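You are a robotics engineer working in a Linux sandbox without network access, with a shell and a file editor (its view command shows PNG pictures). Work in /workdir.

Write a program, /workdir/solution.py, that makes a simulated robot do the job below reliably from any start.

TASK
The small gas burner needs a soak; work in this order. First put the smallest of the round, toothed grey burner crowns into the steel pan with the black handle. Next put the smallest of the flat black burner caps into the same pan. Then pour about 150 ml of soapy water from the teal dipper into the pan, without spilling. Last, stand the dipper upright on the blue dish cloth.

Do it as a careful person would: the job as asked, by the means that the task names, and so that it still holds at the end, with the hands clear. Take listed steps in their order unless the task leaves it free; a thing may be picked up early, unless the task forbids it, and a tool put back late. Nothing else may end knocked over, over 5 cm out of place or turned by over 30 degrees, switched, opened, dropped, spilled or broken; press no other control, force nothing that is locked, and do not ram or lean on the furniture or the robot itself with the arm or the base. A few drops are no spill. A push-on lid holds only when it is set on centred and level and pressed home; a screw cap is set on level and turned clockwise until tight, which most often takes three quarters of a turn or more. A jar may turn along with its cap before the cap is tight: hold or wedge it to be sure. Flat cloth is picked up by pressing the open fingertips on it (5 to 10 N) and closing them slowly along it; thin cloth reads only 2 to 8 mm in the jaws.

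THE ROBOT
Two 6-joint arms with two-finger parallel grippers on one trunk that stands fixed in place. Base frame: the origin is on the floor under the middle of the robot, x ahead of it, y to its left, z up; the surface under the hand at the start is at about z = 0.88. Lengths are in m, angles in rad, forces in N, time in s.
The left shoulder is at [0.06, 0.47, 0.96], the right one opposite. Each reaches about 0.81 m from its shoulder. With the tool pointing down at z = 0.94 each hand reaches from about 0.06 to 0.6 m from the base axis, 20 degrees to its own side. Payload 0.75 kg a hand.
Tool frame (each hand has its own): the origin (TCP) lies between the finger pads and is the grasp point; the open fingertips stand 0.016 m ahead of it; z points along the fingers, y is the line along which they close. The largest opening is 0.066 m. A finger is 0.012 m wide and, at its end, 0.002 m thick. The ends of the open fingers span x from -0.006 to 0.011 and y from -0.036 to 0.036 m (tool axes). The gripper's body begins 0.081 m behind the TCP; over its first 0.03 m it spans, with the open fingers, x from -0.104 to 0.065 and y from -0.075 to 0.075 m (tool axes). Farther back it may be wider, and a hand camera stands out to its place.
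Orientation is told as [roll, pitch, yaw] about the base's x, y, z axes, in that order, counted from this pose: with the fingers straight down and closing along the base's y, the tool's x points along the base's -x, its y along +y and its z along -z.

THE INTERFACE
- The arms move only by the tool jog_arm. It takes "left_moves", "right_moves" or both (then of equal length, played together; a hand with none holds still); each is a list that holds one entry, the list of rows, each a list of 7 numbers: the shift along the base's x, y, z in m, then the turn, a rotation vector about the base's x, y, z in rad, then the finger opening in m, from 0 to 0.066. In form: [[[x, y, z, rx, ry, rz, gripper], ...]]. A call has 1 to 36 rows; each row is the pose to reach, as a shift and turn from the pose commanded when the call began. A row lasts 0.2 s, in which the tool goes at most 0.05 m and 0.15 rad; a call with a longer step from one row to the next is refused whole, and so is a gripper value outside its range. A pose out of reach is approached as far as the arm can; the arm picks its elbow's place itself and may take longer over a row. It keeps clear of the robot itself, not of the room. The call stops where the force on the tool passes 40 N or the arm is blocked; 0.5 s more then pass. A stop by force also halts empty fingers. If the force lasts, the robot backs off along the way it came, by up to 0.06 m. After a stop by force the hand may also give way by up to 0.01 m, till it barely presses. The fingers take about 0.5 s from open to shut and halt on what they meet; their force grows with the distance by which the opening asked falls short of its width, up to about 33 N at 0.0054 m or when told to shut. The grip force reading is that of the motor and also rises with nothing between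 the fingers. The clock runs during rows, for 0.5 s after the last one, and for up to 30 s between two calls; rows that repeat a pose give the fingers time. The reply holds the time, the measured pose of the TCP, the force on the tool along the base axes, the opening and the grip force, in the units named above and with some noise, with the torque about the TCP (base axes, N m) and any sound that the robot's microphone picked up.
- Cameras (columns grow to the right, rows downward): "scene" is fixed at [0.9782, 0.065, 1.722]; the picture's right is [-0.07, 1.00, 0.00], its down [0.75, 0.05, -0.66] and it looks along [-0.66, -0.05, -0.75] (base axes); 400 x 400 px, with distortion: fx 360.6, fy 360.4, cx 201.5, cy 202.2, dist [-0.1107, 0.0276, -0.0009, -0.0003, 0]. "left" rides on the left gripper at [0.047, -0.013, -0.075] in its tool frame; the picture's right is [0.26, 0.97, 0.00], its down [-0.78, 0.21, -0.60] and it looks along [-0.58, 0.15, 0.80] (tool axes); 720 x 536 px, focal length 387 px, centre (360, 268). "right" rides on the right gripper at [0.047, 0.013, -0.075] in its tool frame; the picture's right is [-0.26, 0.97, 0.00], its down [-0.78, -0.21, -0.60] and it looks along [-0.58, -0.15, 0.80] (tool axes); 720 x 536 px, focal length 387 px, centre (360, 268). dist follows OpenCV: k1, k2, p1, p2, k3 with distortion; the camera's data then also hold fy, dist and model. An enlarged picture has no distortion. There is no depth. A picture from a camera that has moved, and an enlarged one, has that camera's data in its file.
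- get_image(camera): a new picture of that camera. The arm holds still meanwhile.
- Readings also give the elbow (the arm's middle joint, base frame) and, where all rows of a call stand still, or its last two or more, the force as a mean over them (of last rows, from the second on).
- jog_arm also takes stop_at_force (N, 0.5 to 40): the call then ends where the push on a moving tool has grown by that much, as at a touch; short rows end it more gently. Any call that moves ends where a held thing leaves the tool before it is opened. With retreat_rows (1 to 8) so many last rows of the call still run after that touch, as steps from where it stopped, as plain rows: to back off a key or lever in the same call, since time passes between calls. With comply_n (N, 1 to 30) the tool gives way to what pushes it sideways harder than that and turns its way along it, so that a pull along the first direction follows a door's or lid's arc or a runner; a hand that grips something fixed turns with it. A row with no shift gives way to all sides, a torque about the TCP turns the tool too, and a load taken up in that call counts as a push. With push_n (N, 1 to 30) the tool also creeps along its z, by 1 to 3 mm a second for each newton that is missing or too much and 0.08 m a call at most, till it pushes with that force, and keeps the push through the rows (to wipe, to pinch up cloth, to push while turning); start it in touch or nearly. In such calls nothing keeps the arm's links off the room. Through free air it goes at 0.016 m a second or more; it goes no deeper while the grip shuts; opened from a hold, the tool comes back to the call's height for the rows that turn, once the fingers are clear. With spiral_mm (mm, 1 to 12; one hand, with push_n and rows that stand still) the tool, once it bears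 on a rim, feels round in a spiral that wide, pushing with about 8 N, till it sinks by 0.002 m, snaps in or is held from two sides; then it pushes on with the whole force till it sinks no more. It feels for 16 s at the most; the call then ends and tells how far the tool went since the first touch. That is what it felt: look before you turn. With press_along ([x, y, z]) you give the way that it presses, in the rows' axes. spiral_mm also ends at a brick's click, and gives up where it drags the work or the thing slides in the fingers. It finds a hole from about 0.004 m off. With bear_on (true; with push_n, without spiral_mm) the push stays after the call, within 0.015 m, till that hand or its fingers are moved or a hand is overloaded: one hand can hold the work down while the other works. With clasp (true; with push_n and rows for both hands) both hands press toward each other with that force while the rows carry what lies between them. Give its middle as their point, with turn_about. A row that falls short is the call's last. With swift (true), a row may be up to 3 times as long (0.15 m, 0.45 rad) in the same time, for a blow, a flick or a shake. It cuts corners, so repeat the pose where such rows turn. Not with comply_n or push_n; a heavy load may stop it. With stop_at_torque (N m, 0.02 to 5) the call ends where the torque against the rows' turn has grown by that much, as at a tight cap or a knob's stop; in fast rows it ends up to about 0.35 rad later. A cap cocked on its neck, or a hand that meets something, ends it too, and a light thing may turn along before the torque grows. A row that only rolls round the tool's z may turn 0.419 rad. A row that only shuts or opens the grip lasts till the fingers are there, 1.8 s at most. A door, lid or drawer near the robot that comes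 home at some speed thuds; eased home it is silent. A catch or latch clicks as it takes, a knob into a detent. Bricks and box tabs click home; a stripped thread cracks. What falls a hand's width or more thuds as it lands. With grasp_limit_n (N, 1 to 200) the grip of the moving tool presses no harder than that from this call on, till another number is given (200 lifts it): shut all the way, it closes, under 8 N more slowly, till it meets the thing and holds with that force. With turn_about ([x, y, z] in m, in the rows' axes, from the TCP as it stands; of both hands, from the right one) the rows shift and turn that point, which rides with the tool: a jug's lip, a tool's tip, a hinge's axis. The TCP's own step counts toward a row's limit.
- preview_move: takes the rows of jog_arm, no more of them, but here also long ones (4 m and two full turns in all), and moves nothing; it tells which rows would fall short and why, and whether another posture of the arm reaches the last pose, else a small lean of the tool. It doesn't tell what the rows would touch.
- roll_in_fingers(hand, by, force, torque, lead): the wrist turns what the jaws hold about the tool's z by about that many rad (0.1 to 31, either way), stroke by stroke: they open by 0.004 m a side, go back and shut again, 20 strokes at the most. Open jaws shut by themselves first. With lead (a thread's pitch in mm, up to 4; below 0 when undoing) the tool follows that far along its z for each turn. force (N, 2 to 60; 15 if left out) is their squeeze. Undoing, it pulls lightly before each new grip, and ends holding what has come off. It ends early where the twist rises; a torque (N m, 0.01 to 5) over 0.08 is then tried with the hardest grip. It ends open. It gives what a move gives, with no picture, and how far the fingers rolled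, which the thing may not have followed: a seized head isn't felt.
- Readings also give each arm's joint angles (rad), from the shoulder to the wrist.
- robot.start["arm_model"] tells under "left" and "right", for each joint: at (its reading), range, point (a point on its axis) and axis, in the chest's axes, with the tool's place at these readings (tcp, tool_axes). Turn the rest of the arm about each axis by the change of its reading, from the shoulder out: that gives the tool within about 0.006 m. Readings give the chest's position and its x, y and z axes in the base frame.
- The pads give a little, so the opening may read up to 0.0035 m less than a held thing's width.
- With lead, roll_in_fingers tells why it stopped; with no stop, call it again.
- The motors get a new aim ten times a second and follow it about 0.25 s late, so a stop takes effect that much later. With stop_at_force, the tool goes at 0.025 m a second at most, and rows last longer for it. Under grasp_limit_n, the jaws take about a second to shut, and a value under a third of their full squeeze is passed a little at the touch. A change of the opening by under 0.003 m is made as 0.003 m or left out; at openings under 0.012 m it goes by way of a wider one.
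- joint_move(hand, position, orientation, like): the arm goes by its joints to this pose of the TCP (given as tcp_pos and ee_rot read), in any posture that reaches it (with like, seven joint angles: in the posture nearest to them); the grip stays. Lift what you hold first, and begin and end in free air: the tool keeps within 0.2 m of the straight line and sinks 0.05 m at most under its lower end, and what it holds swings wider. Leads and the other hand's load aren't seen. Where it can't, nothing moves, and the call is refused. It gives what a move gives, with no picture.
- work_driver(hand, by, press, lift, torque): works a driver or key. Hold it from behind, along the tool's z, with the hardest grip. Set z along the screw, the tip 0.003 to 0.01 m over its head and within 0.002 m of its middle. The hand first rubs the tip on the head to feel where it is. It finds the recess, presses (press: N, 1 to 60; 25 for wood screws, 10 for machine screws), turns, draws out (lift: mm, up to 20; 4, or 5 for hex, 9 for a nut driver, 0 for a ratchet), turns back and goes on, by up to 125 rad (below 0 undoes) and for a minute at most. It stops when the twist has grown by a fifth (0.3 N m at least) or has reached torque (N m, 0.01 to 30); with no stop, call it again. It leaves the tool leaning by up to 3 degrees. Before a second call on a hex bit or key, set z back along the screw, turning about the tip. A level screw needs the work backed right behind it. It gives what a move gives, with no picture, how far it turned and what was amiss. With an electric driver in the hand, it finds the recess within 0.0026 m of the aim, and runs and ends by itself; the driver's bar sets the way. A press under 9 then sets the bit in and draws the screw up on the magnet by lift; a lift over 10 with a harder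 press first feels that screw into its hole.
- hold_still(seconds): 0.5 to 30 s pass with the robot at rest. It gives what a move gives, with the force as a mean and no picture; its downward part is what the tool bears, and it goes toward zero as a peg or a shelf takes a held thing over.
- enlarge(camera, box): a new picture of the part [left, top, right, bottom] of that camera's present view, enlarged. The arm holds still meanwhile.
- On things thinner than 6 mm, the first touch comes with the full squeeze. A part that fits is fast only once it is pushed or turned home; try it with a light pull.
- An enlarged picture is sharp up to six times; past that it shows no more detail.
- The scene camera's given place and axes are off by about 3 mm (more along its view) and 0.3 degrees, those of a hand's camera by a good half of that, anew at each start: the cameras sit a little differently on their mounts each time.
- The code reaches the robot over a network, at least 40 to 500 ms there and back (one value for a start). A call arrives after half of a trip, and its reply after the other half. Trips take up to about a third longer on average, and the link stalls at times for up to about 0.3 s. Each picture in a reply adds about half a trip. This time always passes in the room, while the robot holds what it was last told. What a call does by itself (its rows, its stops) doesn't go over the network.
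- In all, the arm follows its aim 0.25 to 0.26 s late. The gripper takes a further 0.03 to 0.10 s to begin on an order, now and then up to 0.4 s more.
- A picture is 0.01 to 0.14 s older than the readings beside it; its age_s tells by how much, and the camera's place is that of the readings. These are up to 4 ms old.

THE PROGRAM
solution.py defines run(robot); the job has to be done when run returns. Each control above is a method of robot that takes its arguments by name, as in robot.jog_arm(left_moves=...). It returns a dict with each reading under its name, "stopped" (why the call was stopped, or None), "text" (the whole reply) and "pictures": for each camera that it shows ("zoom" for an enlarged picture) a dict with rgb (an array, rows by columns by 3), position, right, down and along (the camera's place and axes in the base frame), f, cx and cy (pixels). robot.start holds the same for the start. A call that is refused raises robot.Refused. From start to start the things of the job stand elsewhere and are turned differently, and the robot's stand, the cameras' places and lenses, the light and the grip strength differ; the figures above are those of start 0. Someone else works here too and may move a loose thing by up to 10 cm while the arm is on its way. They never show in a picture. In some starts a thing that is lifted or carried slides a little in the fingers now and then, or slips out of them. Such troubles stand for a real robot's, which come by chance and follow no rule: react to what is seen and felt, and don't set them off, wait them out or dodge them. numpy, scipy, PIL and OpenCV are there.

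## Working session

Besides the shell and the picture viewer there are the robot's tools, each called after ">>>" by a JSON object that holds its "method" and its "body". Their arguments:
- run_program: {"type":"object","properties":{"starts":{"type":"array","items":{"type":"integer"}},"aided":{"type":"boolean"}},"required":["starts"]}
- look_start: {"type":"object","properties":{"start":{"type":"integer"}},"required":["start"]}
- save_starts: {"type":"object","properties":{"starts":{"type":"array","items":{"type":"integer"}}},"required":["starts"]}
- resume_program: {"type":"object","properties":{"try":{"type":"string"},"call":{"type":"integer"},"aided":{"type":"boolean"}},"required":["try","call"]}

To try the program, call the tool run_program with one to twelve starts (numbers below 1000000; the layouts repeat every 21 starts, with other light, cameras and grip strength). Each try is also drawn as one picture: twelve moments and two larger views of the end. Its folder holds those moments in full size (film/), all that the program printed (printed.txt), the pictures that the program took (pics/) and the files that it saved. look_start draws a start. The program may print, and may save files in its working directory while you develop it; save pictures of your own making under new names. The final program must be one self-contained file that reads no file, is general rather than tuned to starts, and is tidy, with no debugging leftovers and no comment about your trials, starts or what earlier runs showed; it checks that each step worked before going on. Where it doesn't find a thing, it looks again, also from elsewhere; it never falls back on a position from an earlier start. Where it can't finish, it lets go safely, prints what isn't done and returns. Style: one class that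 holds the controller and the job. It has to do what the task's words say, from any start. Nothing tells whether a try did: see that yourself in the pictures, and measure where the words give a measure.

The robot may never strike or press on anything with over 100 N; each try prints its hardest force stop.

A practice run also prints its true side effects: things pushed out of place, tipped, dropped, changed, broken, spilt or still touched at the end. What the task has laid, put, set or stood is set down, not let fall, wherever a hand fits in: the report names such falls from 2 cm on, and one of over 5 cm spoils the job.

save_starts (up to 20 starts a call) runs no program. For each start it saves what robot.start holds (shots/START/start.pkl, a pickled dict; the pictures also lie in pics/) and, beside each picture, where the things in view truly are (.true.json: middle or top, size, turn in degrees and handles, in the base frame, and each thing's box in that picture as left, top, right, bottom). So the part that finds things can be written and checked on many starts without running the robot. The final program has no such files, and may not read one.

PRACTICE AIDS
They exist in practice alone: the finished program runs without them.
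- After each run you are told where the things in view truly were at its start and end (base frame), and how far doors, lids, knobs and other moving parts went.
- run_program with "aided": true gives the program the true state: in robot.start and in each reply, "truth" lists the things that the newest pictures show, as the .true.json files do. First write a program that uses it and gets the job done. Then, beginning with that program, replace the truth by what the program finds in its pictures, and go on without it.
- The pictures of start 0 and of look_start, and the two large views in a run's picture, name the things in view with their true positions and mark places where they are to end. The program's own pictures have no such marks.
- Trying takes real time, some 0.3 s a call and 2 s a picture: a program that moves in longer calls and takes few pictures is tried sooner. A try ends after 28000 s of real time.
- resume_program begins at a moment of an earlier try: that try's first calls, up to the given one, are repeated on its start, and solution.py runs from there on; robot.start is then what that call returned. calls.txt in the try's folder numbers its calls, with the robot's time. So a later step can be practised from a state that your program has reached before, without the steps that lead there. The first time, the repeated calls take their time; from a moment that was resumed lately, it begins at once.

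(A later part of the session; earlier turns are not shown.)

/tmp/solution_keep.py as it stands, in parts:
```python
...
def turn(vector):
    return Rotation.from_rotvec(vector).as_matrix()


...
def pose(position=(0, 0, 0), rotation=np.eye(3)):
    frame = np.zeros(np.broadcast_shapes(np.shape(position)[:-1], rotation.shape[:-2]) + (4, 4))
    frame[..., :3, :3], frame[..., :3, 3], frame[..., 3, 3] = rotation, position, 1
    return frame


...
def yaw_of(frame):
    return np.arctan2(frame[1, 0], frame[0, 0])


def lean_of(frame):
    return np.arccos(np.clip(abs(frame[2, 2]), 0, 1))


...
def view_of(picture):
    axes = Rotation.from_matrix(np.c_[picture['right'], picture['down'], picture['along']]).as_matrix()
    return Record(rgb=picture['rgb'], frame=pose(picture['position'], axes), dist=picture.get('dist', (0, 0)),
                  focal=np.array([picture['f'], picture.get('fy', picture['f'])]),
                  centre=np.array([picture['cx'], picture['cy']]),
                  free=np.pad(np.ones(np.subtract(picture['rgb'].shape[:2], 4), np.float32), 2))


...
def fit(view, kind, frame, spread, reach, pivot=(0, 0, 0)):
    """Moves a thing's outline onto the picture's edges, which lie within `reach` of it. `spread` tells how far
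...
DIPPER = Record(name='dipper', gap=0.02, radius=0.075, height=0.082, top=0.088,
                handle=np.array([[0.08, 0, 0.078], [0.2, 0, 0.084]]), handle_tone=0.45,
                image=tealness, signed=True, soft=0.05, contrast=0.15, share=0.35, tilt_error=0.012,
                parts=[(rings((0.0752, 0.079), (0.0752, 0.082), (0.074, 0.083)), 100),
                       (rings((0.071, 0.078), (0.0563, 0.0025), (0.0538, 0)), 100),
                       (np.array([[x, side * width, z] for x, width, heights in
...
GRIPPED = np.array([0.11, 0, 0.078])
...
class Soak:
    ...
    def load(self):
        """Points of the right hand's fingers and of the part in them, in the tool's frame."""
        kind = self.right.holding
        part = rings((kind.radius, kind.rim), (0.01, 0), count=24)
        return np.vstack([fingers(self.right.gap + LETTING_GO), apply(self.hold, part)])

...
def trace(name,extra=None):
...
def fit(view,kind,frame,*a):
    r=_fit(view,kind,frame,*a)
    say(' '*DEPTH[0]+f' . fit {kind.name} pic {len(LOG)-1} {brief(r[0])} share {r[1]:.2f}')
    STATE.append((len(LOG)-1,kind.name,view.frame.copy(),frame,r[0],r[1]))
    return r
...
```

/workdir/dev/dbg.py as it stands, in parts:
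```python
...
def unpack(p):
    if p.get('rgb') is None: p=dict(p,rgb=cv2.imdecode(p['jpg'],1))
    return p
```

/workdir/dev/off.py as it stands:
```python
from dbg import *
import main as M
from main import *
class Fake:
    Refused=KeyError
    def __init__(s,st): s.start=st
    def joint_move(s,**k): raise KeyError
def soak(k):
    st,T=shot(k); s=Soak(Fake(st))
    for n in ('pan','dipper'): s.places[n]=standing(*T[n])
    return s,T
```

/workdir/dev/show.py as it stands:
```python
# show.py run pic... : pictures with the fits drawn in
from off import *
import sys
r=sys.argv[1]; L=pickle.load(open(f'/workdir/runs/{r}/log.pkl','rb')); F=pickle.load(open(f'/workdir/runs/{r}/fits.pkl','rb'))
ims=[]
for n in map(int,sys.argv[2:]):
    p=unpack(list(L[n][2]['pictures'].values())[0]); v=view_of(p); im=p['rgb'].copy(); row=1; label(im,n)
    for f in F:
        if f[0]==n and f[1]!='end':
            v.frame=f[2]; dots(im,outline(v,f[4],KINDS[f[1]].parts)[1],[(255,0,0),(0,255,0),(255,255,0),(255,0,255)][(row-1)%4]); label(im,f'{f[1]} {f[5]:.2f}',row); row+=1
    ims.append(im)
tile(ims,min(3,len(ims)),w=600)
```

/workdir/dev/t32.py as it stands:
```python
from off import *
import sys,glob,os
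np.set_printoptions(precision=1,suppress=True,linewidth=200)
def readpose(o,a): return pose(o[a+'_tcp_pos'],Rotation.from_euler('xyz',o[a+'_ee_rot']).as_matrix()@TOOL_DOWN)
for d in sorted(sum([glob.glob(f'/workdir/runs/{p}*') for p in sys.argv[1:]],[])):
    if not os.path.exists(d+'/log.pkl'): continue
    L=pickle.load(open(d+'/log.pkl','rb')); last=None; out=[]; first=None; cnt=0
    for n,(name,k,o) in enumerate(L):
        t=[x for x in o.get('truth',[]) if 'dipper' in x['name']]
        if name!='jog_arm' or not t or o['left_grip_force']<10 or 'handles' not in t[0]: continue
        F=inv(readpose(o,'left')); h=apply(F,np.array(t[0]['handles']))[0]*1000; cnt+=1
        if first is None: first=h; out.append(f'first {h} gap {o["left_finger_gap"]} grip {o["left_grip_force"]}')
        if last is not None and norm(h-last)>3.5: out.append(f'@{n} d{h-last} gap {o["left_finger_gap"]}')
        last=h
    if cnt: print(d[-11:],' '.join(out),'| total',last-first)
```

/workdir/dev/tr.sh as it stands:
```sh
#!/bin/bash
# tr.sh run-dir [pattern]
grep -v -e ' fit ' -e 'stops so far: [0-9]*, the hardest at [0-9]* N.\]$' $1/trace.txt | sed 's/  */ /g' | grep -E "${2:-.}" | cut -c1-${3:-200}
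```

View /tmp/m.png

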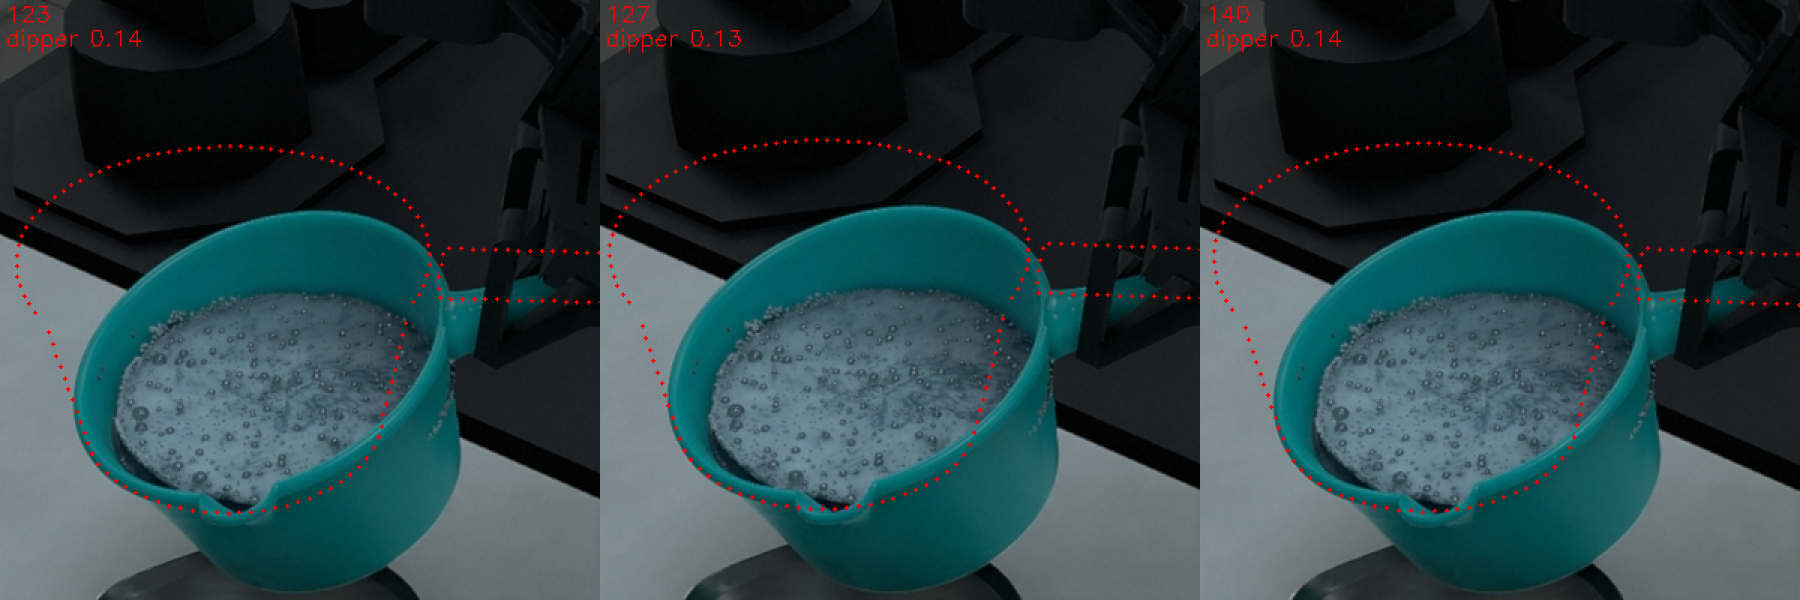

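```bash
cd /workdir/dev; python t32.py 01 02 | cut -c1-260; cat > t40.py <<'E'
import glob,re,sys,numpy as np
for d in sorted(sum([glob.glob(f'/workdir/runs/{p}*') for p in sys.argv[1:]],[])):
    try: T=open(d+'/trace.txt').read().split('\n')
    except: continue
    sh=[float(T[i-1].split()[-1]) for i,l in enumerate(T) if 'watch_dipper' in l and 'fit dipper' in T[i-1]]
    if sh: print(d[-11:],' '.join(f'{s*100:.0f}' for s in sh[:24]))
E
python t40.py 019 02
```

```text
/012_start0 first [ 21.9   0.5 -45. ] gap 0.0178 grip 32.9 @35 d[5.9 1.8 3.6] gap 0.0187 @39 d[-4.   1.  -4.1] gap 0.0187 @51 d[ 2.2 -0.7  3.8] gap 0.0187 @55 d[-3.   0.1 -3.9] gap 0.0187 @68 d[3.1 0.  4.2] gap 0.0187 @72 d[-4.5  2.4  1. ] gap 0.0187 | total [
012_start26 first [ 24.1  -5.6 -37.5] gap 0.0185 grip 25.8 @35 d[-4.7 -2.7  2. ] gap 0.0185 @39 d[2.7 1.  3.7] gap 0.0185 @51 d[-3.1 -1.9 -3.8] gap 0.0185 @55 d[3.3 1.1 3.7] gap 0.0185 @67 d[-3.8 -1.6 -5.5] gap 0.0185 @71 d[ 2.5 -4.6 -4.6] gap 0.0185 @72 d[ 2.
013_start12 first [ 19.4  -3.7 -39.1] gap 0.0179 grip 32.6 @91 d[-1.9 -0.6 -3. ] gap 0.0177 @99 d[5.4 0.7 6.8] gap 0.0177 @100 d[ 2.9 -1.8  6. ] gap 0.0177 | total [ 7.5  0.2 18. ]
013_start20 first [ 28.4   5.6 -40.5] gap 0.0188 grip 25.1 | total [-2.2  1.3 -0.7]
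/013_start6 first [ 23.7   1.  -42.1] gap 0.0189 grip 32.8 | total [-0.4  5.8 -2.7]
015_start45 first [ 17.4  -1.8 -40.9] gap 0.0183 grip 33.2 @121 d[-0.1  4.5  0.7] gap 0.0183 @122 d[ 3.7  3.1 -0.3] gap 0.0183 @123 d[ 4.1 -1.  -2.7] gap 0.0183 @139 d[2.4 1.8 2.8] gap 0.0183 | total [ 6.   5.7 -1.6]
015_start46 first [ 21.2   5.6 -41.8] gap 0.018 grip 24.0 @144 d[2.5 0.8 2.5] gap 0.0184 | total [ 0.9 -1.8 -2.8]
015_start47 first [ 24.9  -5.9 -37.2] gap 0.0185 grip 33.2 @108 d[-3.9  0.9  0.4] gap 0.0185 @109 d[-3.4 -9.6 -1.9] gap 0.0185 @116 d[4.8 4.5 5.9] gap 0.0185 @124 d[-2.4 -2.3 -2.8] gap 0.0185 @126 d[-5.4 -4.3 -6.1] gap 0.0185 @132 d[6.4 5.7 6.2] gap 0.0185 @14
017_start37 first [ 20.4   3.6 -44.9] gap 0.0184 grip 32.6 @122 d[2.8 3.2 0.3] gap 0.0184 @129 d[-3.3 -1.5 -2.8] gap 0.0184 @139 d[3.  0.4 3.2] gap 0.0184 @146 d[-3.3  1.7  1.9] gap 0.0184 | total [2.4 2.4 3.3]
017_start42 first [ 19.7   1.  -41.7] gap 0.0181 grip 32.6 @120 d[1.7 5.4 3. ] gap 0.0184 @127 d[-3.2  1.1 -3.3] gap 0.0184 @137 d[ 3.3 -0.2  3.4] gap 0.0184 @144 d[-2.9 -1.6 -1.5] gap 0.0184 | total [0.9 5.8 3.1]
017_start44 first [ 21.5  -1.6 -44.6] gap 0.0181 grip 26.0 | total [1.  1.5 0.7]
017_start46 first [ 21.1   5.6 -41.9] gap 0.0184 grip 24.3 @116 d[-2.6 -1.  -3.2] gap 0.0184 | total [ 0.5 -1.8 -1.3]
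017_start48 first [ 25.    1.1 -40.4] gap 0.0191 grip 32.8 @118 d[-2.6 -0.7 -2.7] gap 0.0189 @144 d[0.3 3.3 1.5] gap 0.0195 | total [-0.4  5.  -3.2]
018_start37 first [ 20.9   3.  -44.6] gap 0.0184 grip 33.1 @46 d[-2.5 -0.1 -3.3] gap 0.0184 @55 d[2.8 0.6 3.3] gap 0.0182 | total [ 3.7 -0.9  0.7]
018_start40 first [ 20.1   0.7 -39.3] gap 0.0183 grip 27.7 @35 d[ 3.1  1.6 -0.8] gap 0.0183 @36 d[ 0.9 -2.  -2.8] gap 0.0187 | total [ 4.4  2.3 -3.6]
018_start42 first [ 21.5   1.8 -40.6] gap 0.0186 grip 32.9 | total [-0.1 -0.5 -0.7]
018_start44 first [ 20.9  -1.  -43.3] gap 0.0184 grip 26.3 | total [-0.1 -0.7  0.1]
018_start46 first [ 20.9   5.9 -41.7] gap 0.018 grip 24.1 | total [ 0.  -1.2 -0.2]
018_start48 first [ 23.    1.1 -39.4] gap 0.0191 grip 33.3 | total [-1.3  1.6 -4.8]
019_start23 first [ 23.   -0.8 -43.2] gap 0.0184 grip 33.9 | total [-1.7 -1.3 -0.9]
019_start26 first [ 24.7  -5.2 -36.8] gap 0.0185 grip 26.0 @38 d[3.5 0.6 2.9] gap 0.0188 @43 d[-4.3 -0.2 -3.1] gap 0.0188 @44 d[5.4 1.4 3.8] gap 0.0188 @51 d[-2.5 -3.  -2.9] gap 0.0188 @53 d[-5.1 -1.8 -4.9] gap 0.0188 @59 d[2.9 0.7 2.5] gap 0.0188 @64 d[-3.5 -
019_start42 first [ 21.3   1.4 -40.9] gap 0.0187 grip 32.9 @36 d[2.6 2.1 0.9] gap 0.0187 @47 d[-4.  -0.8 -2.9] gap 0.0187 @54 d[2.3 1.3 2.6] gap 0.0184 @56 d[3.7 1.3 3.8] gap 0.0184 | total [2.9 1.5 3.8]
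019_start44 first [ 19.1  -1.6 -43. ] gap 0.0186 grip 26.3 | total [-1.1 -1.7  0.4]
019_start45 first [ 18.3  -1.7 -38.8] gap 0.0188 grip 32.9 @34 d[1.  4.6 1.8] gap 0.0187 @35 d[ 3.9  1.8 -1.4] gap 0.0187 @36 d[ 0.5 -3.4 -2.2] gap 0.0187 @57 d[3.  0.3 3.2] gap 0.0192 | total [ 5.5  2.9 -3. ]
019_start46 first [ 21.2   5.8 -41.5] gap 0.0184 grip 23.9 | total [ 1.5 -5.5 -2.1]
019_start47 first [ 24.5  -4.5 -38. ] gap 0.0185 grip 32.8 @33 d[-3.2  1.  -1.9] gap 0.0185 @39 d[4.  0.7 2.3] gap 0.0185 @45 d[-3.8 -0.7 -2. ] gap 0.0185 @46 d[5.1 1.4 3.8] gap 0.0185 @53 d[-2.5 -2.2 -3.6] gap 0.0185 @55 d[-4.8 -1.4 -3.6] gap 0.0185 @60 d[3.4
019_start48 first [ 23.5   0.6 -39.3] gap 0.0193 grip 33.3 | total [-1.7  0.9 -3.2]
020_start40 first [ 19.7   1.4 -38.9] gap 0.0183 grip 28.1 @121 d[ 2.7  2.2 -1. ] gap 0.0183 @129 d[-2.4 -0.7 -3.1] gap 0.0183 @139 d[ 2.  -0.6  3.2] gap 0.0183 @145 d[-2.3 -0.5 -3. ] gap 0.0183 @155 d[2.7 0.5 3. ] gap 0.0187 | total [ 3.9  4.1 -3.1]
020_start49 first [ 25.4  -2.7 -42.3] gap 0.0186 grip 23.0 @126 d[-0.4 -4.2  2.1] gap 0.0189 @133 d[2.4 2.4 1.4] gap 0.0189 | total [ 0.1 -1.9  1.8]
020_start50 first [ 20.7  -1.2 -42.8] gap 0.0184 grip 21.8 @134 d[-3.1 -1.7 -1.3] gap 0.0184 | total [-0.6  1.2 -0.2]
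020_start51 first [ 23.   -1.2 -42.1] gap 0.0185 grip 33.1 | total [-0.4  0.1 -0.8]
020_start52 first [ 22.1   0.3 -44.6] gap 0.018 grip 20.5 | total [-1.6  0.6  0.9]
020_start53 first [ 20.3  -5.4 -45.2] gap 0.0186 grip 20.4 @110 d[-3.2  1.   1.2] gap 0.0186 @111 d[-0.5  4.8  1.9] gap 0.0186 @112 d[4.8 2.6 2.9] gap 0.0186 @119 d[ 3.6 -0.3  3.7] gap 0.0186 @129 d[-3.6 -0.2 -4. ] gap 0.0186 @135 d[4.3 0.6 3.3] gap 0.0186 @14
020_start54 first [ 21.5  -2.7 -40.4] gap 0.018 grip 33.3 @129 d[-3.   0.5 -2.9] gap 0.0177 @135 d[ 3.1 -0.1  3.3] gap 0.0177 @145 d[-3.  -0.4 -3.5] gap 0.0177 @151 d[3.5 1.4 3.5] gap 0.0177 @160 d[-3.8 -0.6 -3.7] gap 0.0177 | total [ 0.8 -1.7 -0.7]
020_start55 first [ 20.   -0.4 -42.8] gap 0.0185 grip 32.4 @109 d[ 3.5  0.1 -0.6] gap 0.0187 @133 d[-2.9 -1.1 -2.2] gap 0.0198 @142 d[5.  0.5 4.4] gap 0.0205 | total [3.7 2.9 0.3]
022_start40 first [ 19.2   0.9 -38.2] gap 0.0187 grip 27.9 @152 d[2.2 2.1 3. ] gap 0.0195 @153 d[4.  3.  1.1] gap 0.0199 @154 d[ 3.3 -0.9 -2.2] gap 0.0207 @179 d[-3.4 -0.7 -2.5] gap 0.0215 @188 d[3.  1.7 2.7] gap 0.0215 | total [7.9 4.7 1.9]
022_start48 first [ 23.7   1.3 -39.9] gap 0.0191 grip 32.3 @141 d[-0.2  1.5 -3.3] gap 0.0189 | total [-0.5  5.5 -3.5]
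022_start51 first [ 22.4  -1.9 -41.7] gap 0.0185 grip 32.7 | total [-0.1  1.1  2.1]
022_start52 first [ 25.2  -0.1 -45.5] gap 0.0183 grip 21.0 | total [-3.2  0.5 -0.6]
022_start55 first [ 20.9  -1.3 -42.7] gap 0.0185 grip 32.7 @151 d[2.9 0.7 1.9] gap 0.0187 @158 d[-3.5 -0.8 -2.2] gap 0.0187 @167 d[2.8 1.  3. ] gap 0.02 @174 d[2.4 1.6 2.2] gap 0.0208 | total [3.4 3.1 0.4]
022_start57 first [ 19.1   2.9 -40.4] gap 0.0185 grip 26.6 | total [ 3.1 -3.   0.9]
024_start40 first [ 18.3   2.  -40.6] gap 0.0183 grip 28.0 @137 d[-2.2 -0.2 -3.1] gap 0.0179 @146 d[3.5 1.3 3.9] gap 0.0179 | total [ 4.8  3.1 -2.2]
024_start48 first [ 23.2   0.8 -39.7] gap 0.0191 grip 33.4 @119 d[10.9  0.8 12.9] gap 0.0233 @121 d[ -8.1   0.9 -10.9] gap 0.0233 @145 d[-0.9  3.4 -0.3] gap 0.0235 | total [2.1 8.5 1.6]
024_start51 first [ 22.4  -1.4 -42.3] gap 0.0183 grip 33.3 | total [-0.   1.   1.4]
024_start52 first [ 24.2   0.1 -45.6] gap 0.0183 grip 21.8 | total [-2.3  0.7  1.4]
024_start55 first [ 19.1  -0.4 -42.4] gap 0.0185 grip 32.6 @121 d[ 5.4 -3.4  8.1] gap 0.024 @193 d[-4.   0.4  0.3] gap 0.024 @194 d[3.  1.9 4.4] gap 0.024 @196 d[4.5 1.1 4.9] gap 0.024 @199 d[ 7.4  1.5 15.8] gap 0.023 | total [18.7  1.8 31.3]
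019_start23 96 93 98 98 93 92 88 85 97 94 92 93
019_start26 99 97 85 84 89 86 88 74 89 86 88 88
019_start42 61 63 89 88 78 81 78 79 89 88 79 80
019_start44 90 91 84 82 84 81 93 91 83 83 84 83
019_start45 83 84 92 93 81 82 80 84 96 97 87 82
019_start46 90 91 89 90 92 90 93 90 88 87 92 92
019_start47 97 96 88 90 90 90 91 89 89 91 92 88
019_start48 69 72 89 90 86 86 91 93 90 90 87 87
020_start40 78 79 94 94 87 88 95 93 91 87 94 93 89 87 91 91
020_start49 93 93 90 93 94 93 93 90 89 90 91 91 89 88
020_start50 78 81 92 92 70 63 92 92 66 68 93 93 87 90 88 89
020_start51 75 77 46 49 35 44 43 38 41 43 38 42 43 38 41 41 39 40 44 38 76 77 78 76
020_start52 89 90 72 72 62 87 72 76 79 87 72 74 16 75 75 74
020_start53 92 91 64 67 44 42 67 67 46 40 64 66 64 61 62 63
020_start54 93 95 95 94 88 89 94 94 88 89 94 93 86 87 94 93 92 90 90 89
020_start55 19 17 85 85 77 66 89 86 72 67 84 85 97 98 95 96
022_start40 78 79 92 91 85 88 95 92 85 88 96 93 84 86 90 87
022_start48 69 71 92 93 92 89 93 96 90 90 90 89
022_start51 76 76 47 42 39 57 41 38 49 59 40 39 59 56 55 56 58 55
022_start52 91 92 76 77 62 84 77 77 72 87 74 74 76 75 76 75
022_start55 21 19 87 86 78 67 85 84 69 64 80 85 95 96 98 95
022_start57 92 91 92 92 89 75 92 92 78 73 92 92 93 96 95 90
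024_start40 76 76 94 94 85 89 94 93 91 91 93 94 87 87 89 90
024_start48 69 69 81 94 92 95 93 91 88 88 88 89
024_start51 76 76 47 40 41 57 41 40 58 57 56 56 56 55
024_start52 92 97 75 76 66 88 74 74 84 89 75 73 74 76 77 75
024_start55 19 17 14 13 14 7 12 14 14 14 14 12 13 14 11 12 12 11 11 13 6 13 11 13
```

```bash
cd /workdir/dev; ./tr.sh ../runs/024_start51 'watch_dipper' 200 | head -8;  ./tr.sh ../runs/020_start53 'watch_dipper' 200 | head -8
```

```text
 [138-138 t251 c0.1] watch_dipper() -> view D <[0.4245 0.1618 0.88 ] y173 l0.6> tiltxy [-0.4 0.5] true tilt 0 yaw 173.0 foot [0.88, 0.971] low 0.8795 dH [ 8. 3.6 -0.8] gap 0.0183
 [140-140 t254 c0.1] watch_dipper() -> view D <[0.422 0.1645 0.9032] y172 l1.1> tiltxy [1.1 0.1] true tilt 2 yaw 173.0 foot [0.9, 0.999] low 0.9021 dH [ 8. 7.9 -0.3] gap 0.0183
 [143-143 t264 c0.1] watch_dipper() -> view D <[ 0.3781 -0.0974 0.9994] y121 l1.1> tiltxy [-0.7 -0.8] true tilt 1 yaw 121.0 foot [0.999, 1.093] low 0.9984 dH [ 9.6 3.8 -2.1] gap 0.0183
 [147-147 t269 c0.1] watch_dipper() -> view D <[ 0.3805 -0.0973 1.002 ] y121 l0.2> tiltxy [-0.1 -0.1] true tilt 1 yaw 121.0 foot [1.002, 1.096] low 1.0018 dH [ 8.7 2.5 -2.4] gap 0.0183
 [149-149 t272 c0.1] watch_dipper() -> view D <[ 0.3796 -0.0942 0.9806] y120 l17.6> tiltxy [ 0.3 17.6] true tilt 18 yaw 120.0 foot [0.953, 1.094] low 0.9637 dH [ 7.7 3.7 -1.5] gap 0.0183
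 [155-155 t291 c0.1] watch_dipper() -> view D <[ 0.3863 -0.0936 0.9943] y120 l30.1> tiltxy [ 0.5 30.1] true tilt 31 yaw 120.0 foot [0.95, 1.113] low 0.9662 dH [7.4 2.3 0.3] gap 0.0183
 [159-159 t300 c0.1] watch_dipper() -> view D <[ 0.3783 -0.0978 1.0017] y120 l0.9> tiltxy [-0.6 0.7] true tilt 1 yaw 119.0 foot [1.002, 1.095] low 1.0008 dH [ 8.2 1.9 -2.8] gap 0.0183
 [163-163 t304 c0.1] watch_dipper() -> view D <[ 0.3785 -0.0974 0.9976] y120 l0.5> tiltxy [0.1 0.5] true tilt 1 yaw 120.0 foot [0.997, 1.093] low 0.9972 dH [ 8.4 1.5 -3.1] gap 0.0183
 [106-106 t212 c0.0] watch_dipper() -> view D <[0.3757 0.2747 0.8805] y-123 l0.9> tiltxy [0.5 0.7] true tilt 0 yaw -123.0 foot [0.88, 0.971] low 0.8797 dH [-3.9 -0.9 1.7] gap 0.0186
 [109-109 t217 c0.0] watch_dipper() -> view D <[0.3739 0.2753 0.9064] y-123 l2.0> tiltxy [2. 0.4] true tilt 2 yaw -124.0 foot [0.903, 1.002] low 0.9045 dH [-4.2 -0.8 2. ] gap 0.0186
 [113-113 t234 c0.1] watch_dipper() -> view D <[ 0.3548 -0.0989 0.99 ] y120 l0.7> tiltxy [0.7 0.1] true tilt 1 yaw 120.0 foot [0.986, 1.083] low 0.9893 dH [-6.1 -1.2 1.6] gap 0.0186
 [118-118 t240 c0.1] watch_dipper() -> view D <[ 0.3617 -0.1049 0.9995] y120 l0.3> tiltxy [-0.2 -0.1] true tilt 1 yaw 120.0 foot [0.996, 1.091] low 0.9993 dH [-6.1 -0.8 1. ] gap 0.0186
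 [120-120 t244 c0.1] watch_dipper() -> view D <[ 0.367 -0.1022 0.9765] y120 l16.8> tiltxy [ 0.3 16.8] true tilt 17 yaw 120.0 foot [0.947, 1.088] low 0.9603 dH [-6.7 -0.1 0.7] gap 0.0186
 [126-126 t262 c0.1] watch_dipper() -> view D <[ 0.3715 -0.0988 0.9967] y121 l30.1> tiltxy [-2.1 30. ] true tilt 30 yaw 120.0 foot [0.946, 1.111] low 0.9687 dH [-11.1 5. -1.3] gap 0.0186
 [130-130 t272 c0.1] watch_dipper() -> view D <[ 0.3625 -0.1117 1. ] y120 l1.8> tiltxy [1.8 0.4] true tilt 3 yaw 120.0 foot [0.995, 1.099] low 0.9983 dH [-6.4 -1.8 -0.9] gap 0.0186
 [134-134 t276 c0.1] watch_dipper() -> view D <[ 0.3648 -0.1074 1.0008] y120 l0.6> tiltxy [-0.4 0.4] true tilt 1 yaw 120.0 foot [0.999, 1.095] low 1.0003 dH [-7.5 -3.7 -2.1] gap 0.0186
```

```bash
cd /workdir/dev; python show.py 024_start51 143 149 155; cp /tmp/m.png /tmp/a.png; python show.py 024_start55 118 120 195; python -c "
import cv2,numpy as np
cv2.imwrite('/tmp/m.png',np.vstack([cv2.imread('/tmp/a.png'),cv2.imread('/tmp/m.png')]))"
```

```text
(no output)
```

View /tmp/m.png

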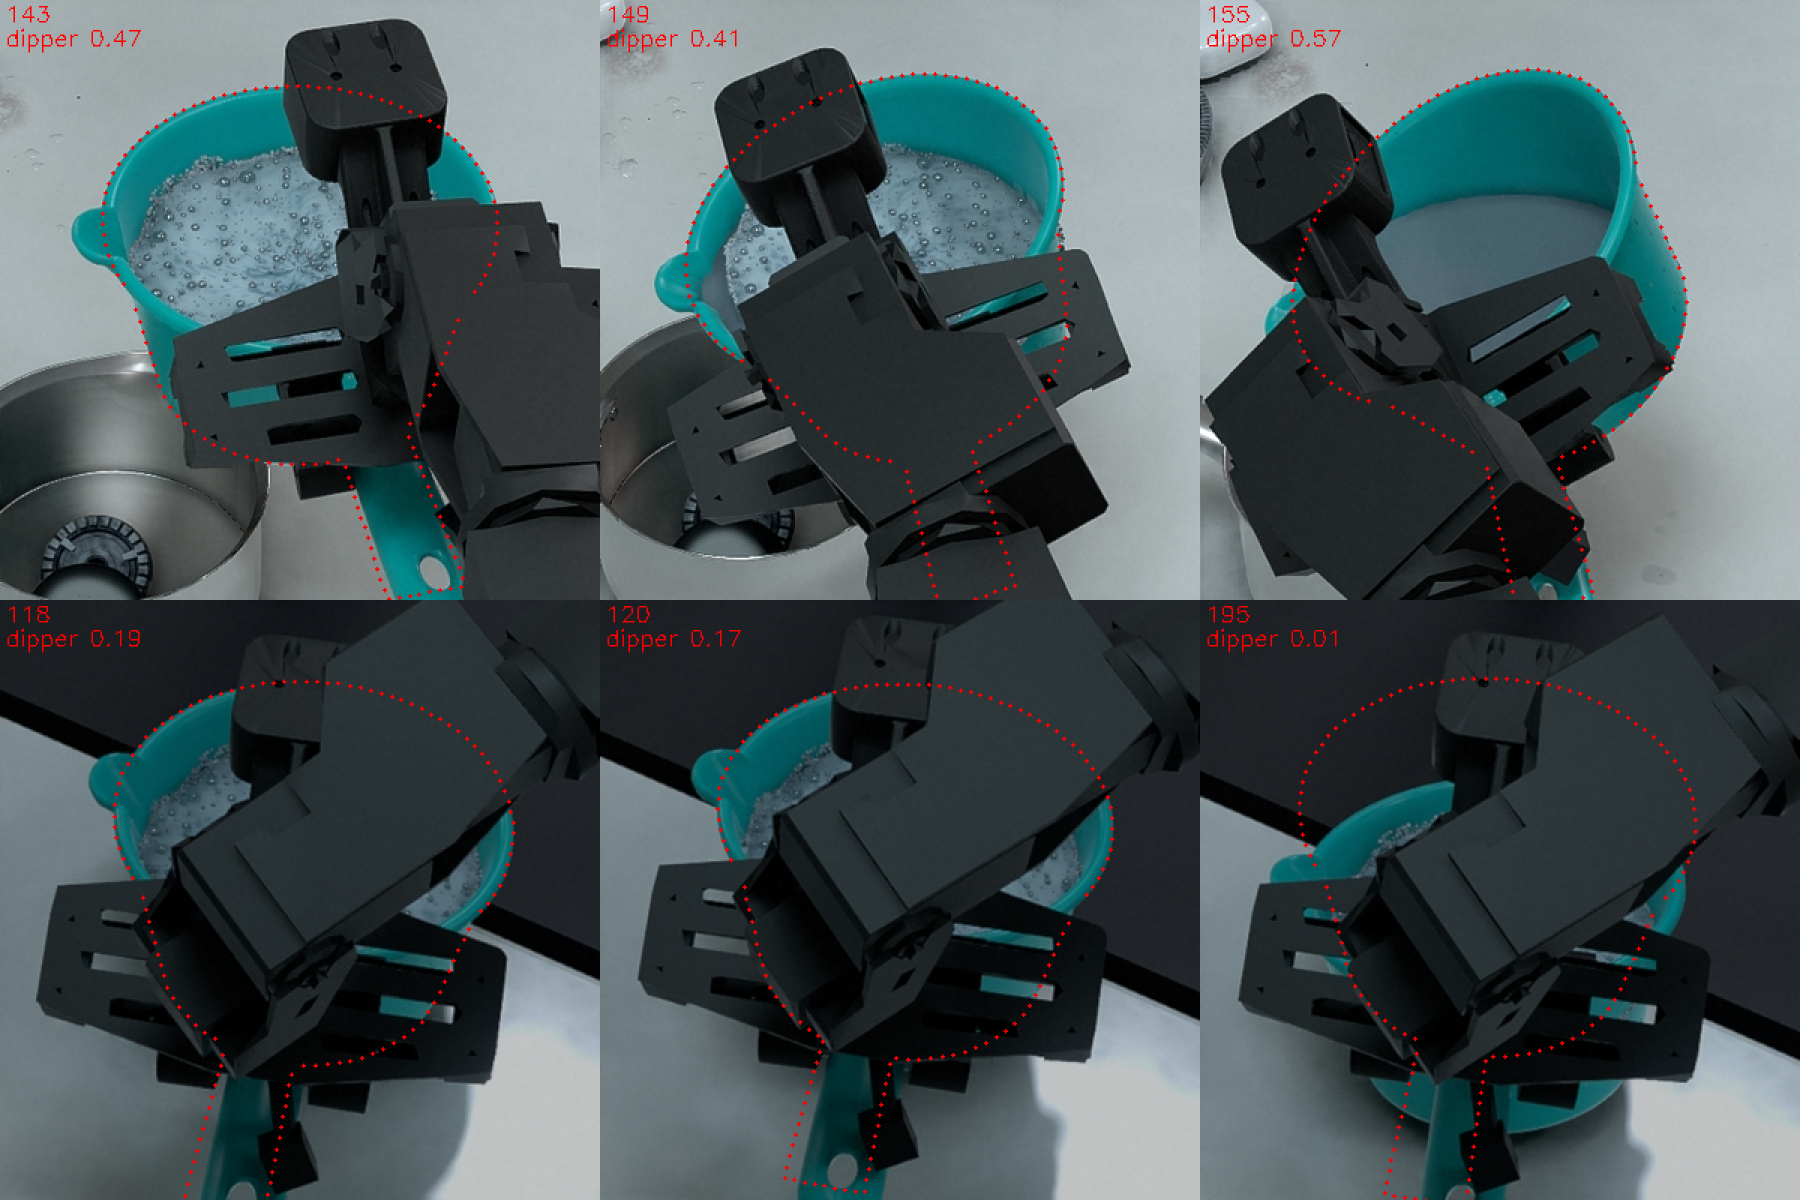

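```bash
cd /workdir/dev; cat > t41.py <<'E'
from off import *
import sys,time
END=np.array([0.185,0,0.084])
def test(r,pics):
    L=pickle.load(open(f'/workdir/runs/{r}/log.pkl','rb')); F=pickle.load(open(f'/workdir/runs/{r}/fits.pkl','rb'))
    for n in pics:
        f=[f for f in F if f[0]==n and f[1]=='dipper'][0]
        v=view_of(unpack(list(L[n][2]['pictures'].values())[0])); v.frame=f[2]
        t=[x for x in L[n][2].get('truth',[]) if 'dipper' in x['name']][0]
        out=[]; c=time.time()
        for pitch in (0,0.1,0.2,0.3,0.4):
          row=[]
          for yaw in (-0.08,0,0.08):
            st=f[3]@pose(END,turn([0,-pitch,yaw]))@pose(-END)
            fr,sh=fit(v,DIPPER,st,(0.004,0.004,0.004,0.06,0.06,0.04),0.008,GRIPPED)
            row.append(f'{sh:.2f}/{np.degrees(lean_of(fr)):.0f}/{np.degrees(yaw_of(fr)):.0f}')
          out.append(' '.join(row))
        print(r,n,'true',t['tilt'],t['yaw'],f'{time.time()-c:.1f}s'); print('   ',' | '.join(out))
test('024_start55',[118,120,123,127,140,195,197])
test('024_start51',[143,149,155])
test('020_start53',[120,126])
E
python t41.py
```

```text
024_start55 118 true 0 22.0 0.7s
    0.32/0/21 0.33/0/21 0.09/2/26 | 0.33/1/21 0.33/1/21 0.33/1/21 | 0.06/11/19 0.09/8/22 0.08/10/25 | 0.04/19/18 0.03/17/22 0.07/14/26 | 0.11/29/11 0.13/30/15 0.03/24/27
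024_start55 120 true 2 22.0 0.7s
    0.30/2/21 0.29/1/21 0.29/1/21 | 0.29/1/21 0.29/1/21 0.31/0/21 | 0.06/13/17 0.08/11/23 0.08/13/25 | 0.02/21/17 0.00/21/20 0.02/23/24 | 0.10/28/12 0.10/29/14 0.03/25/26
024_start55 123 true 14 125.0 0.8s
    0.07/1/116 0.12/5/123 0.13/9/126 | 0.04/7/115 0.04/5/118 0.75/14/124 | 0.76/14/124 0.75/14/124 0.75/14/124 | 0.07/17/116 0.76/14/124 0.75/14/124 | 0.06/24/113 0.08/21/120 0.08/20/122
024_start55 127 true 13 125.0 0.9s
    0.07/3/115 0.08/6/122 0.12/9/125 | 0.06/7/115 0.06/5/117 0.76/13/124 | 0.76/14/124 0.76/13/124 0.76/13/124 | 0.08/16/116 0.76/13/124 0.76/13/124 | 0.05/24/114 0.05/22/119 0.08/19/123
024_start55 140 true 14 125.0 1.0s
    0.07/0/116 0.11/5/123 0.12/9/126 | 0.04/8/116 0.06/6/118 0.74/14/124 | 0.74/14/124 0.74/14/124 0.74/14/124 | 0.74/14/124 0.74/14/124 0.74/14/124 | 0.07/22/115 0.07/22/121 0.10/17/123
024_start55 195 true 11 26.0 0.9s
    0.05/3/15 0.05/4/20 0.05/3/23 | 0.36/11/20 0.37/11/20 0.38/11/21 | 0.38/11/20 0.37/11/20 0.37/11/20 | 0.02/16/14 0.22/7/20 0.38/10/20 | 0.03/25/16 0.04/23/23 0.04/22/25
024_start55 197 true 2 24.0 0.8s
    0.32/3/24 0.26/3/19 0.07/2/23 | 0.30/2/24 0.26/2/19 0.29/2/19 | 0.04/10/17 0.26/2/19 0.04/8/23 | 0.02/15/15 0.04/15/21 0.06/15/22 | 0.00/23/15 0.02/24/21 0.03/24/25
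024_start51 143 true 1 121.0 0.7s
    0.45/1/121 0.44/1/121 0.44/1/121 | 0.45/1/121 0.45/1/121 0.12/4/124 | 0.11/13/118 0.13/11/119 0.05/15/124 | 0.08/17/117 0.07/20/122 0.06/21/125 | 0.06/22/114 0.08/22/124 0.07/24/124
024_start51 149 true 18 120.0 0.8s
    0.38/18/120 0.37/18/120 0.36/18/120 | 0.37/18/119 0.37/18/120 0.38/18/120 | 0.01/21/112 0.03/18/117 0.02/23/120 | 0.01/26/110 0.01/25/115 0.03/22/119 | 0.01/28/108 0.12/37/108 0.04/36/117
024_start51 155 true 31 120.0 0.7s
    0.45/30/120 0.45/30/120 0.46/30/120 | 0.05/32/113 0.46/30/120 0.45/30/120 | 0.03/32/111 0.11/32/117 0.08/35/117 | 0.02/34/107 0.03/35/112 0.06/35/115 | 0.02/37/104 0.03/36/110 0.06/38/113
020_start53 120 true 17 120.0 0.9s
    0.45/17/120 0.45/17/120 0.40/18/121 | 0.43/17/120 0.43/17/120 0.42/18/121 | 0.12/18/114 0.16/18/118 0.15/22/118 | 0.11/20/113 0.10/25/117 0.08/24/119 | 0.11/26/110 0.11/28/117 0.08/29/118
020_start53 126 true 30 120.0 0.8s
    0.45/30/120 0.45/30/120 0.44/30/120 | 0.44/30/120 0.44/30/120 0.43/30/120 | 0.08/32/112 0.11/32/116 0.10/35/118 | 0.08/31/111 0.07/32/114 0.06/34/119 | 0.06/35/105 0.04/41/106 0.06/37/113
```

```bash
cd /workdir/dev; cat t34.py; python t34.py 015 017 02 | cut -c1-330
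```

```text
from off import *
import sys,glob,os
np.set_printoptions(precision=1,suppress=True,linewidth=200)
def readpose(o,a): return pose(o[a+'_tcp_pos'],Rotation.from_euler('xyz',o[a+'_ee_rot']).as_matrix()@TOOL_DOWN)
for d in sorted(sum([glob.glob(f'/workdir/runs/{p}*') for p in sys.argv[1:]],[])):
    if not os.path.exists(d+'/log.pkl'): continue
    L=pickle.load(open(d+'/log.pkl','rb')); out=[]; cur=None
    for n,(name,k,o) in enumerate(L):
        if name!='jog_arm' or 'right_moves' not in k: continue
        held=o['right_grip_force']>10 and o['right_finger_gap']>.03; F=readpose(o,'right')
        if held:
            nm='cap' if o['right_finger_gap']>.05 else 'crown'
            t=[x for x in o.get('truth',[]) if x['name']=='small burner '+nm]
            if cur is None: cur=[nm]
            if t: cur.append(round(apply(inv(F),np.array([t[0]['centre']]))[0,2]*1e3))
        elif cur:
            lost=k['right_moves'][0][-1][6]<.01
            out.append(f"{cur[0]} {' '.join(map(str,cur[1:]))}"+(f' LOST(z{(F[2,3]-.88)*1e3:.0f})' if lost else '')); cur=None
    if out: print(d[-11:],' | '.join(out))
015_start44 crown 6 7 6 6 6 6 6 6 6 5 | cap 12 12 10 10 10 10 10 10 10 10 10 10 10 10 10 10 10 11 10 11 13 11 10 10 10 10 9 10 11 11 10 12 10 9 10 10 10 10 10 10 10 10 10 10 10 11 10 10 11 10 10 11 10 10 10 10 10 10 10 12 12
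015_start45 crown 13 13 13 13 13 13 14 13 | cap 14 14 15 15 15 15 15 15 15
015_start46 crown 13 13 14 14 13 14 13 14 14 14 13 13 13 14 13 13 | cap 13 13 14 14 14 14 13 13 13 14 13 13 13 13
015_start47 crown 11 11 12 11 12 11 12 11 11 | cap 14 14 15 16 15 16 16 16 16
017_start37 crown 9 10 13 17 21 22 22 22 22 22 | cap 16 15 16 15 16 16 17 16
017_start40 crown 22 22 25 25 25 25 25 25 26 25 | cap 17 17 16 LOST(z168) | cap 24 24 14 13 13 14 13 13 13 13 13 13 23 25
017_start42 crown 17 17 17 18 18 18 18 18 18 19 18 18 18 | cap 15 15 14 10 10 10 10 10 10 11 10 11
017_start44 crown 9 9 9 10 10 10 10 9 9 10 9 9 | cap 12 12 12 10 10 10 10 10 11 11
017_start46 crown 15 16 15 16 15 16 16 15 15 | cap 14 14 13 14 14 14 14 14
017_start48 crown 9 9 10 10 10 11 10 11 11 10 10 | cap 14 14 13 10 9 9 10 10 9 10 10 10 10
020_start40 crown 22 22 19 13 9 9 10 10 9 9 9 | cap 16 16 22 21 21 22 22 22 22 22
020_start49 crown 12 12 15 14 15 16 15 15 15 | cap 14 14 14 13 13 13 13 13 13 13 12
020_start50 crown 18 18 14 9 9 8 8 8 | cap 14 14 14 15 15 14 15 15
020_start51 crown 14 14 15 15 16 16 16 15 16 | cap 15 14 14 14 13 13 13 13 13
020_start52 crown 13 12 11 11 11 10 11 11 11 10 11 | cap 13 13 13 13 14 14 13 14 16 16 16
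020_start53 crown 13 14 18 18 18 17 17 17 18 18 | cap 14 14 11 11 11 11 11
020_start54 crown 12 13 14 14 13 14 14 14 13 14 | cap 14 14 14 13 14 13 14 14 14 14
020_start55 crown 14 13 9 9 9 8 9 9 9 | cap 14 13 15 16 16 16 16 LOST(z80)
021_start40 crown 24 23 23 24 23 24 23 24 23 24 23 24 23 24 22 24 24 24 | cap 17 17 16 17 16 17 16 17 17 17 17 17 17 17 17 17 17 17
021_start50 crown 17 16 16 17 17 17 16 18 17 17 16 17 16 17 16 17 17 17 | cap 14 14 14 14 13 14 13 14 14 13 13 14 13 14 13 14 13 14
021_start52 crown 15 14 14 14 14 14 15 15 14 14 14 15 15 15 14 15 15 14 | cap 13 LOST(z101)
021_start55 cap 14 12 13 14 13 13 13 13 13 13 13 14 13 13 LOST(z122)
022_start40 crown 23 23 23 26 26 26 26 26 | cap 16 17 17 LOST(z33) | cap 15 16 16 15 11 11 10 10 10 10 11
022_start48 crown 10 9 10 10 8 9 8 9 9 9 9 | cap 13 14 13 LOST(z38) | cap 14 13 13 12 10 10 10 LOST(z47)
022_start51 crown 14 14 14 15 16 16 16 16 16 16 16 | cap 14 14 14 14 14 14
022_start52 crown 14 LOST(z49) | crown 11 LOST(z47) | crown 13 12 12 13 13 13 13 | cap 13 13 14 13 13 14 14
022_start55 crown 13 16 15 12 12 12 11 | cap 13 13 LOST(z47) | cap 13 13 14 LOST(z75)
022_start57 crown 13 13 LOST(z50) | crown 13 LOST(z44) | crown 15 15 15 13 12 11 11 11 12 11 11 | cap 13 12 13 13 15 14 15 15
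024_start40 crown 19 19 19 17 18 17 17 17 18 | cap 22 22 22 25 25 24
024_start48 crown 15 15 15 13 10 10 10 10 | cap 14 15 15 13 LOST(z102)
024_start51 crown 14 15 14 15 14 15 | cap 15 15 15 16 15 15
024_start52 crown 13 13 14 14 19 20 19 19 19 19 17 | cap 14 13 14 13 13 13 13 13 13
024_start55 crown 10 10 10 10 10 10 10 10 11 | cap 17 17 16 16 15 15 15
024_start57 crown 13 14 14 14 LOST(z119)
```

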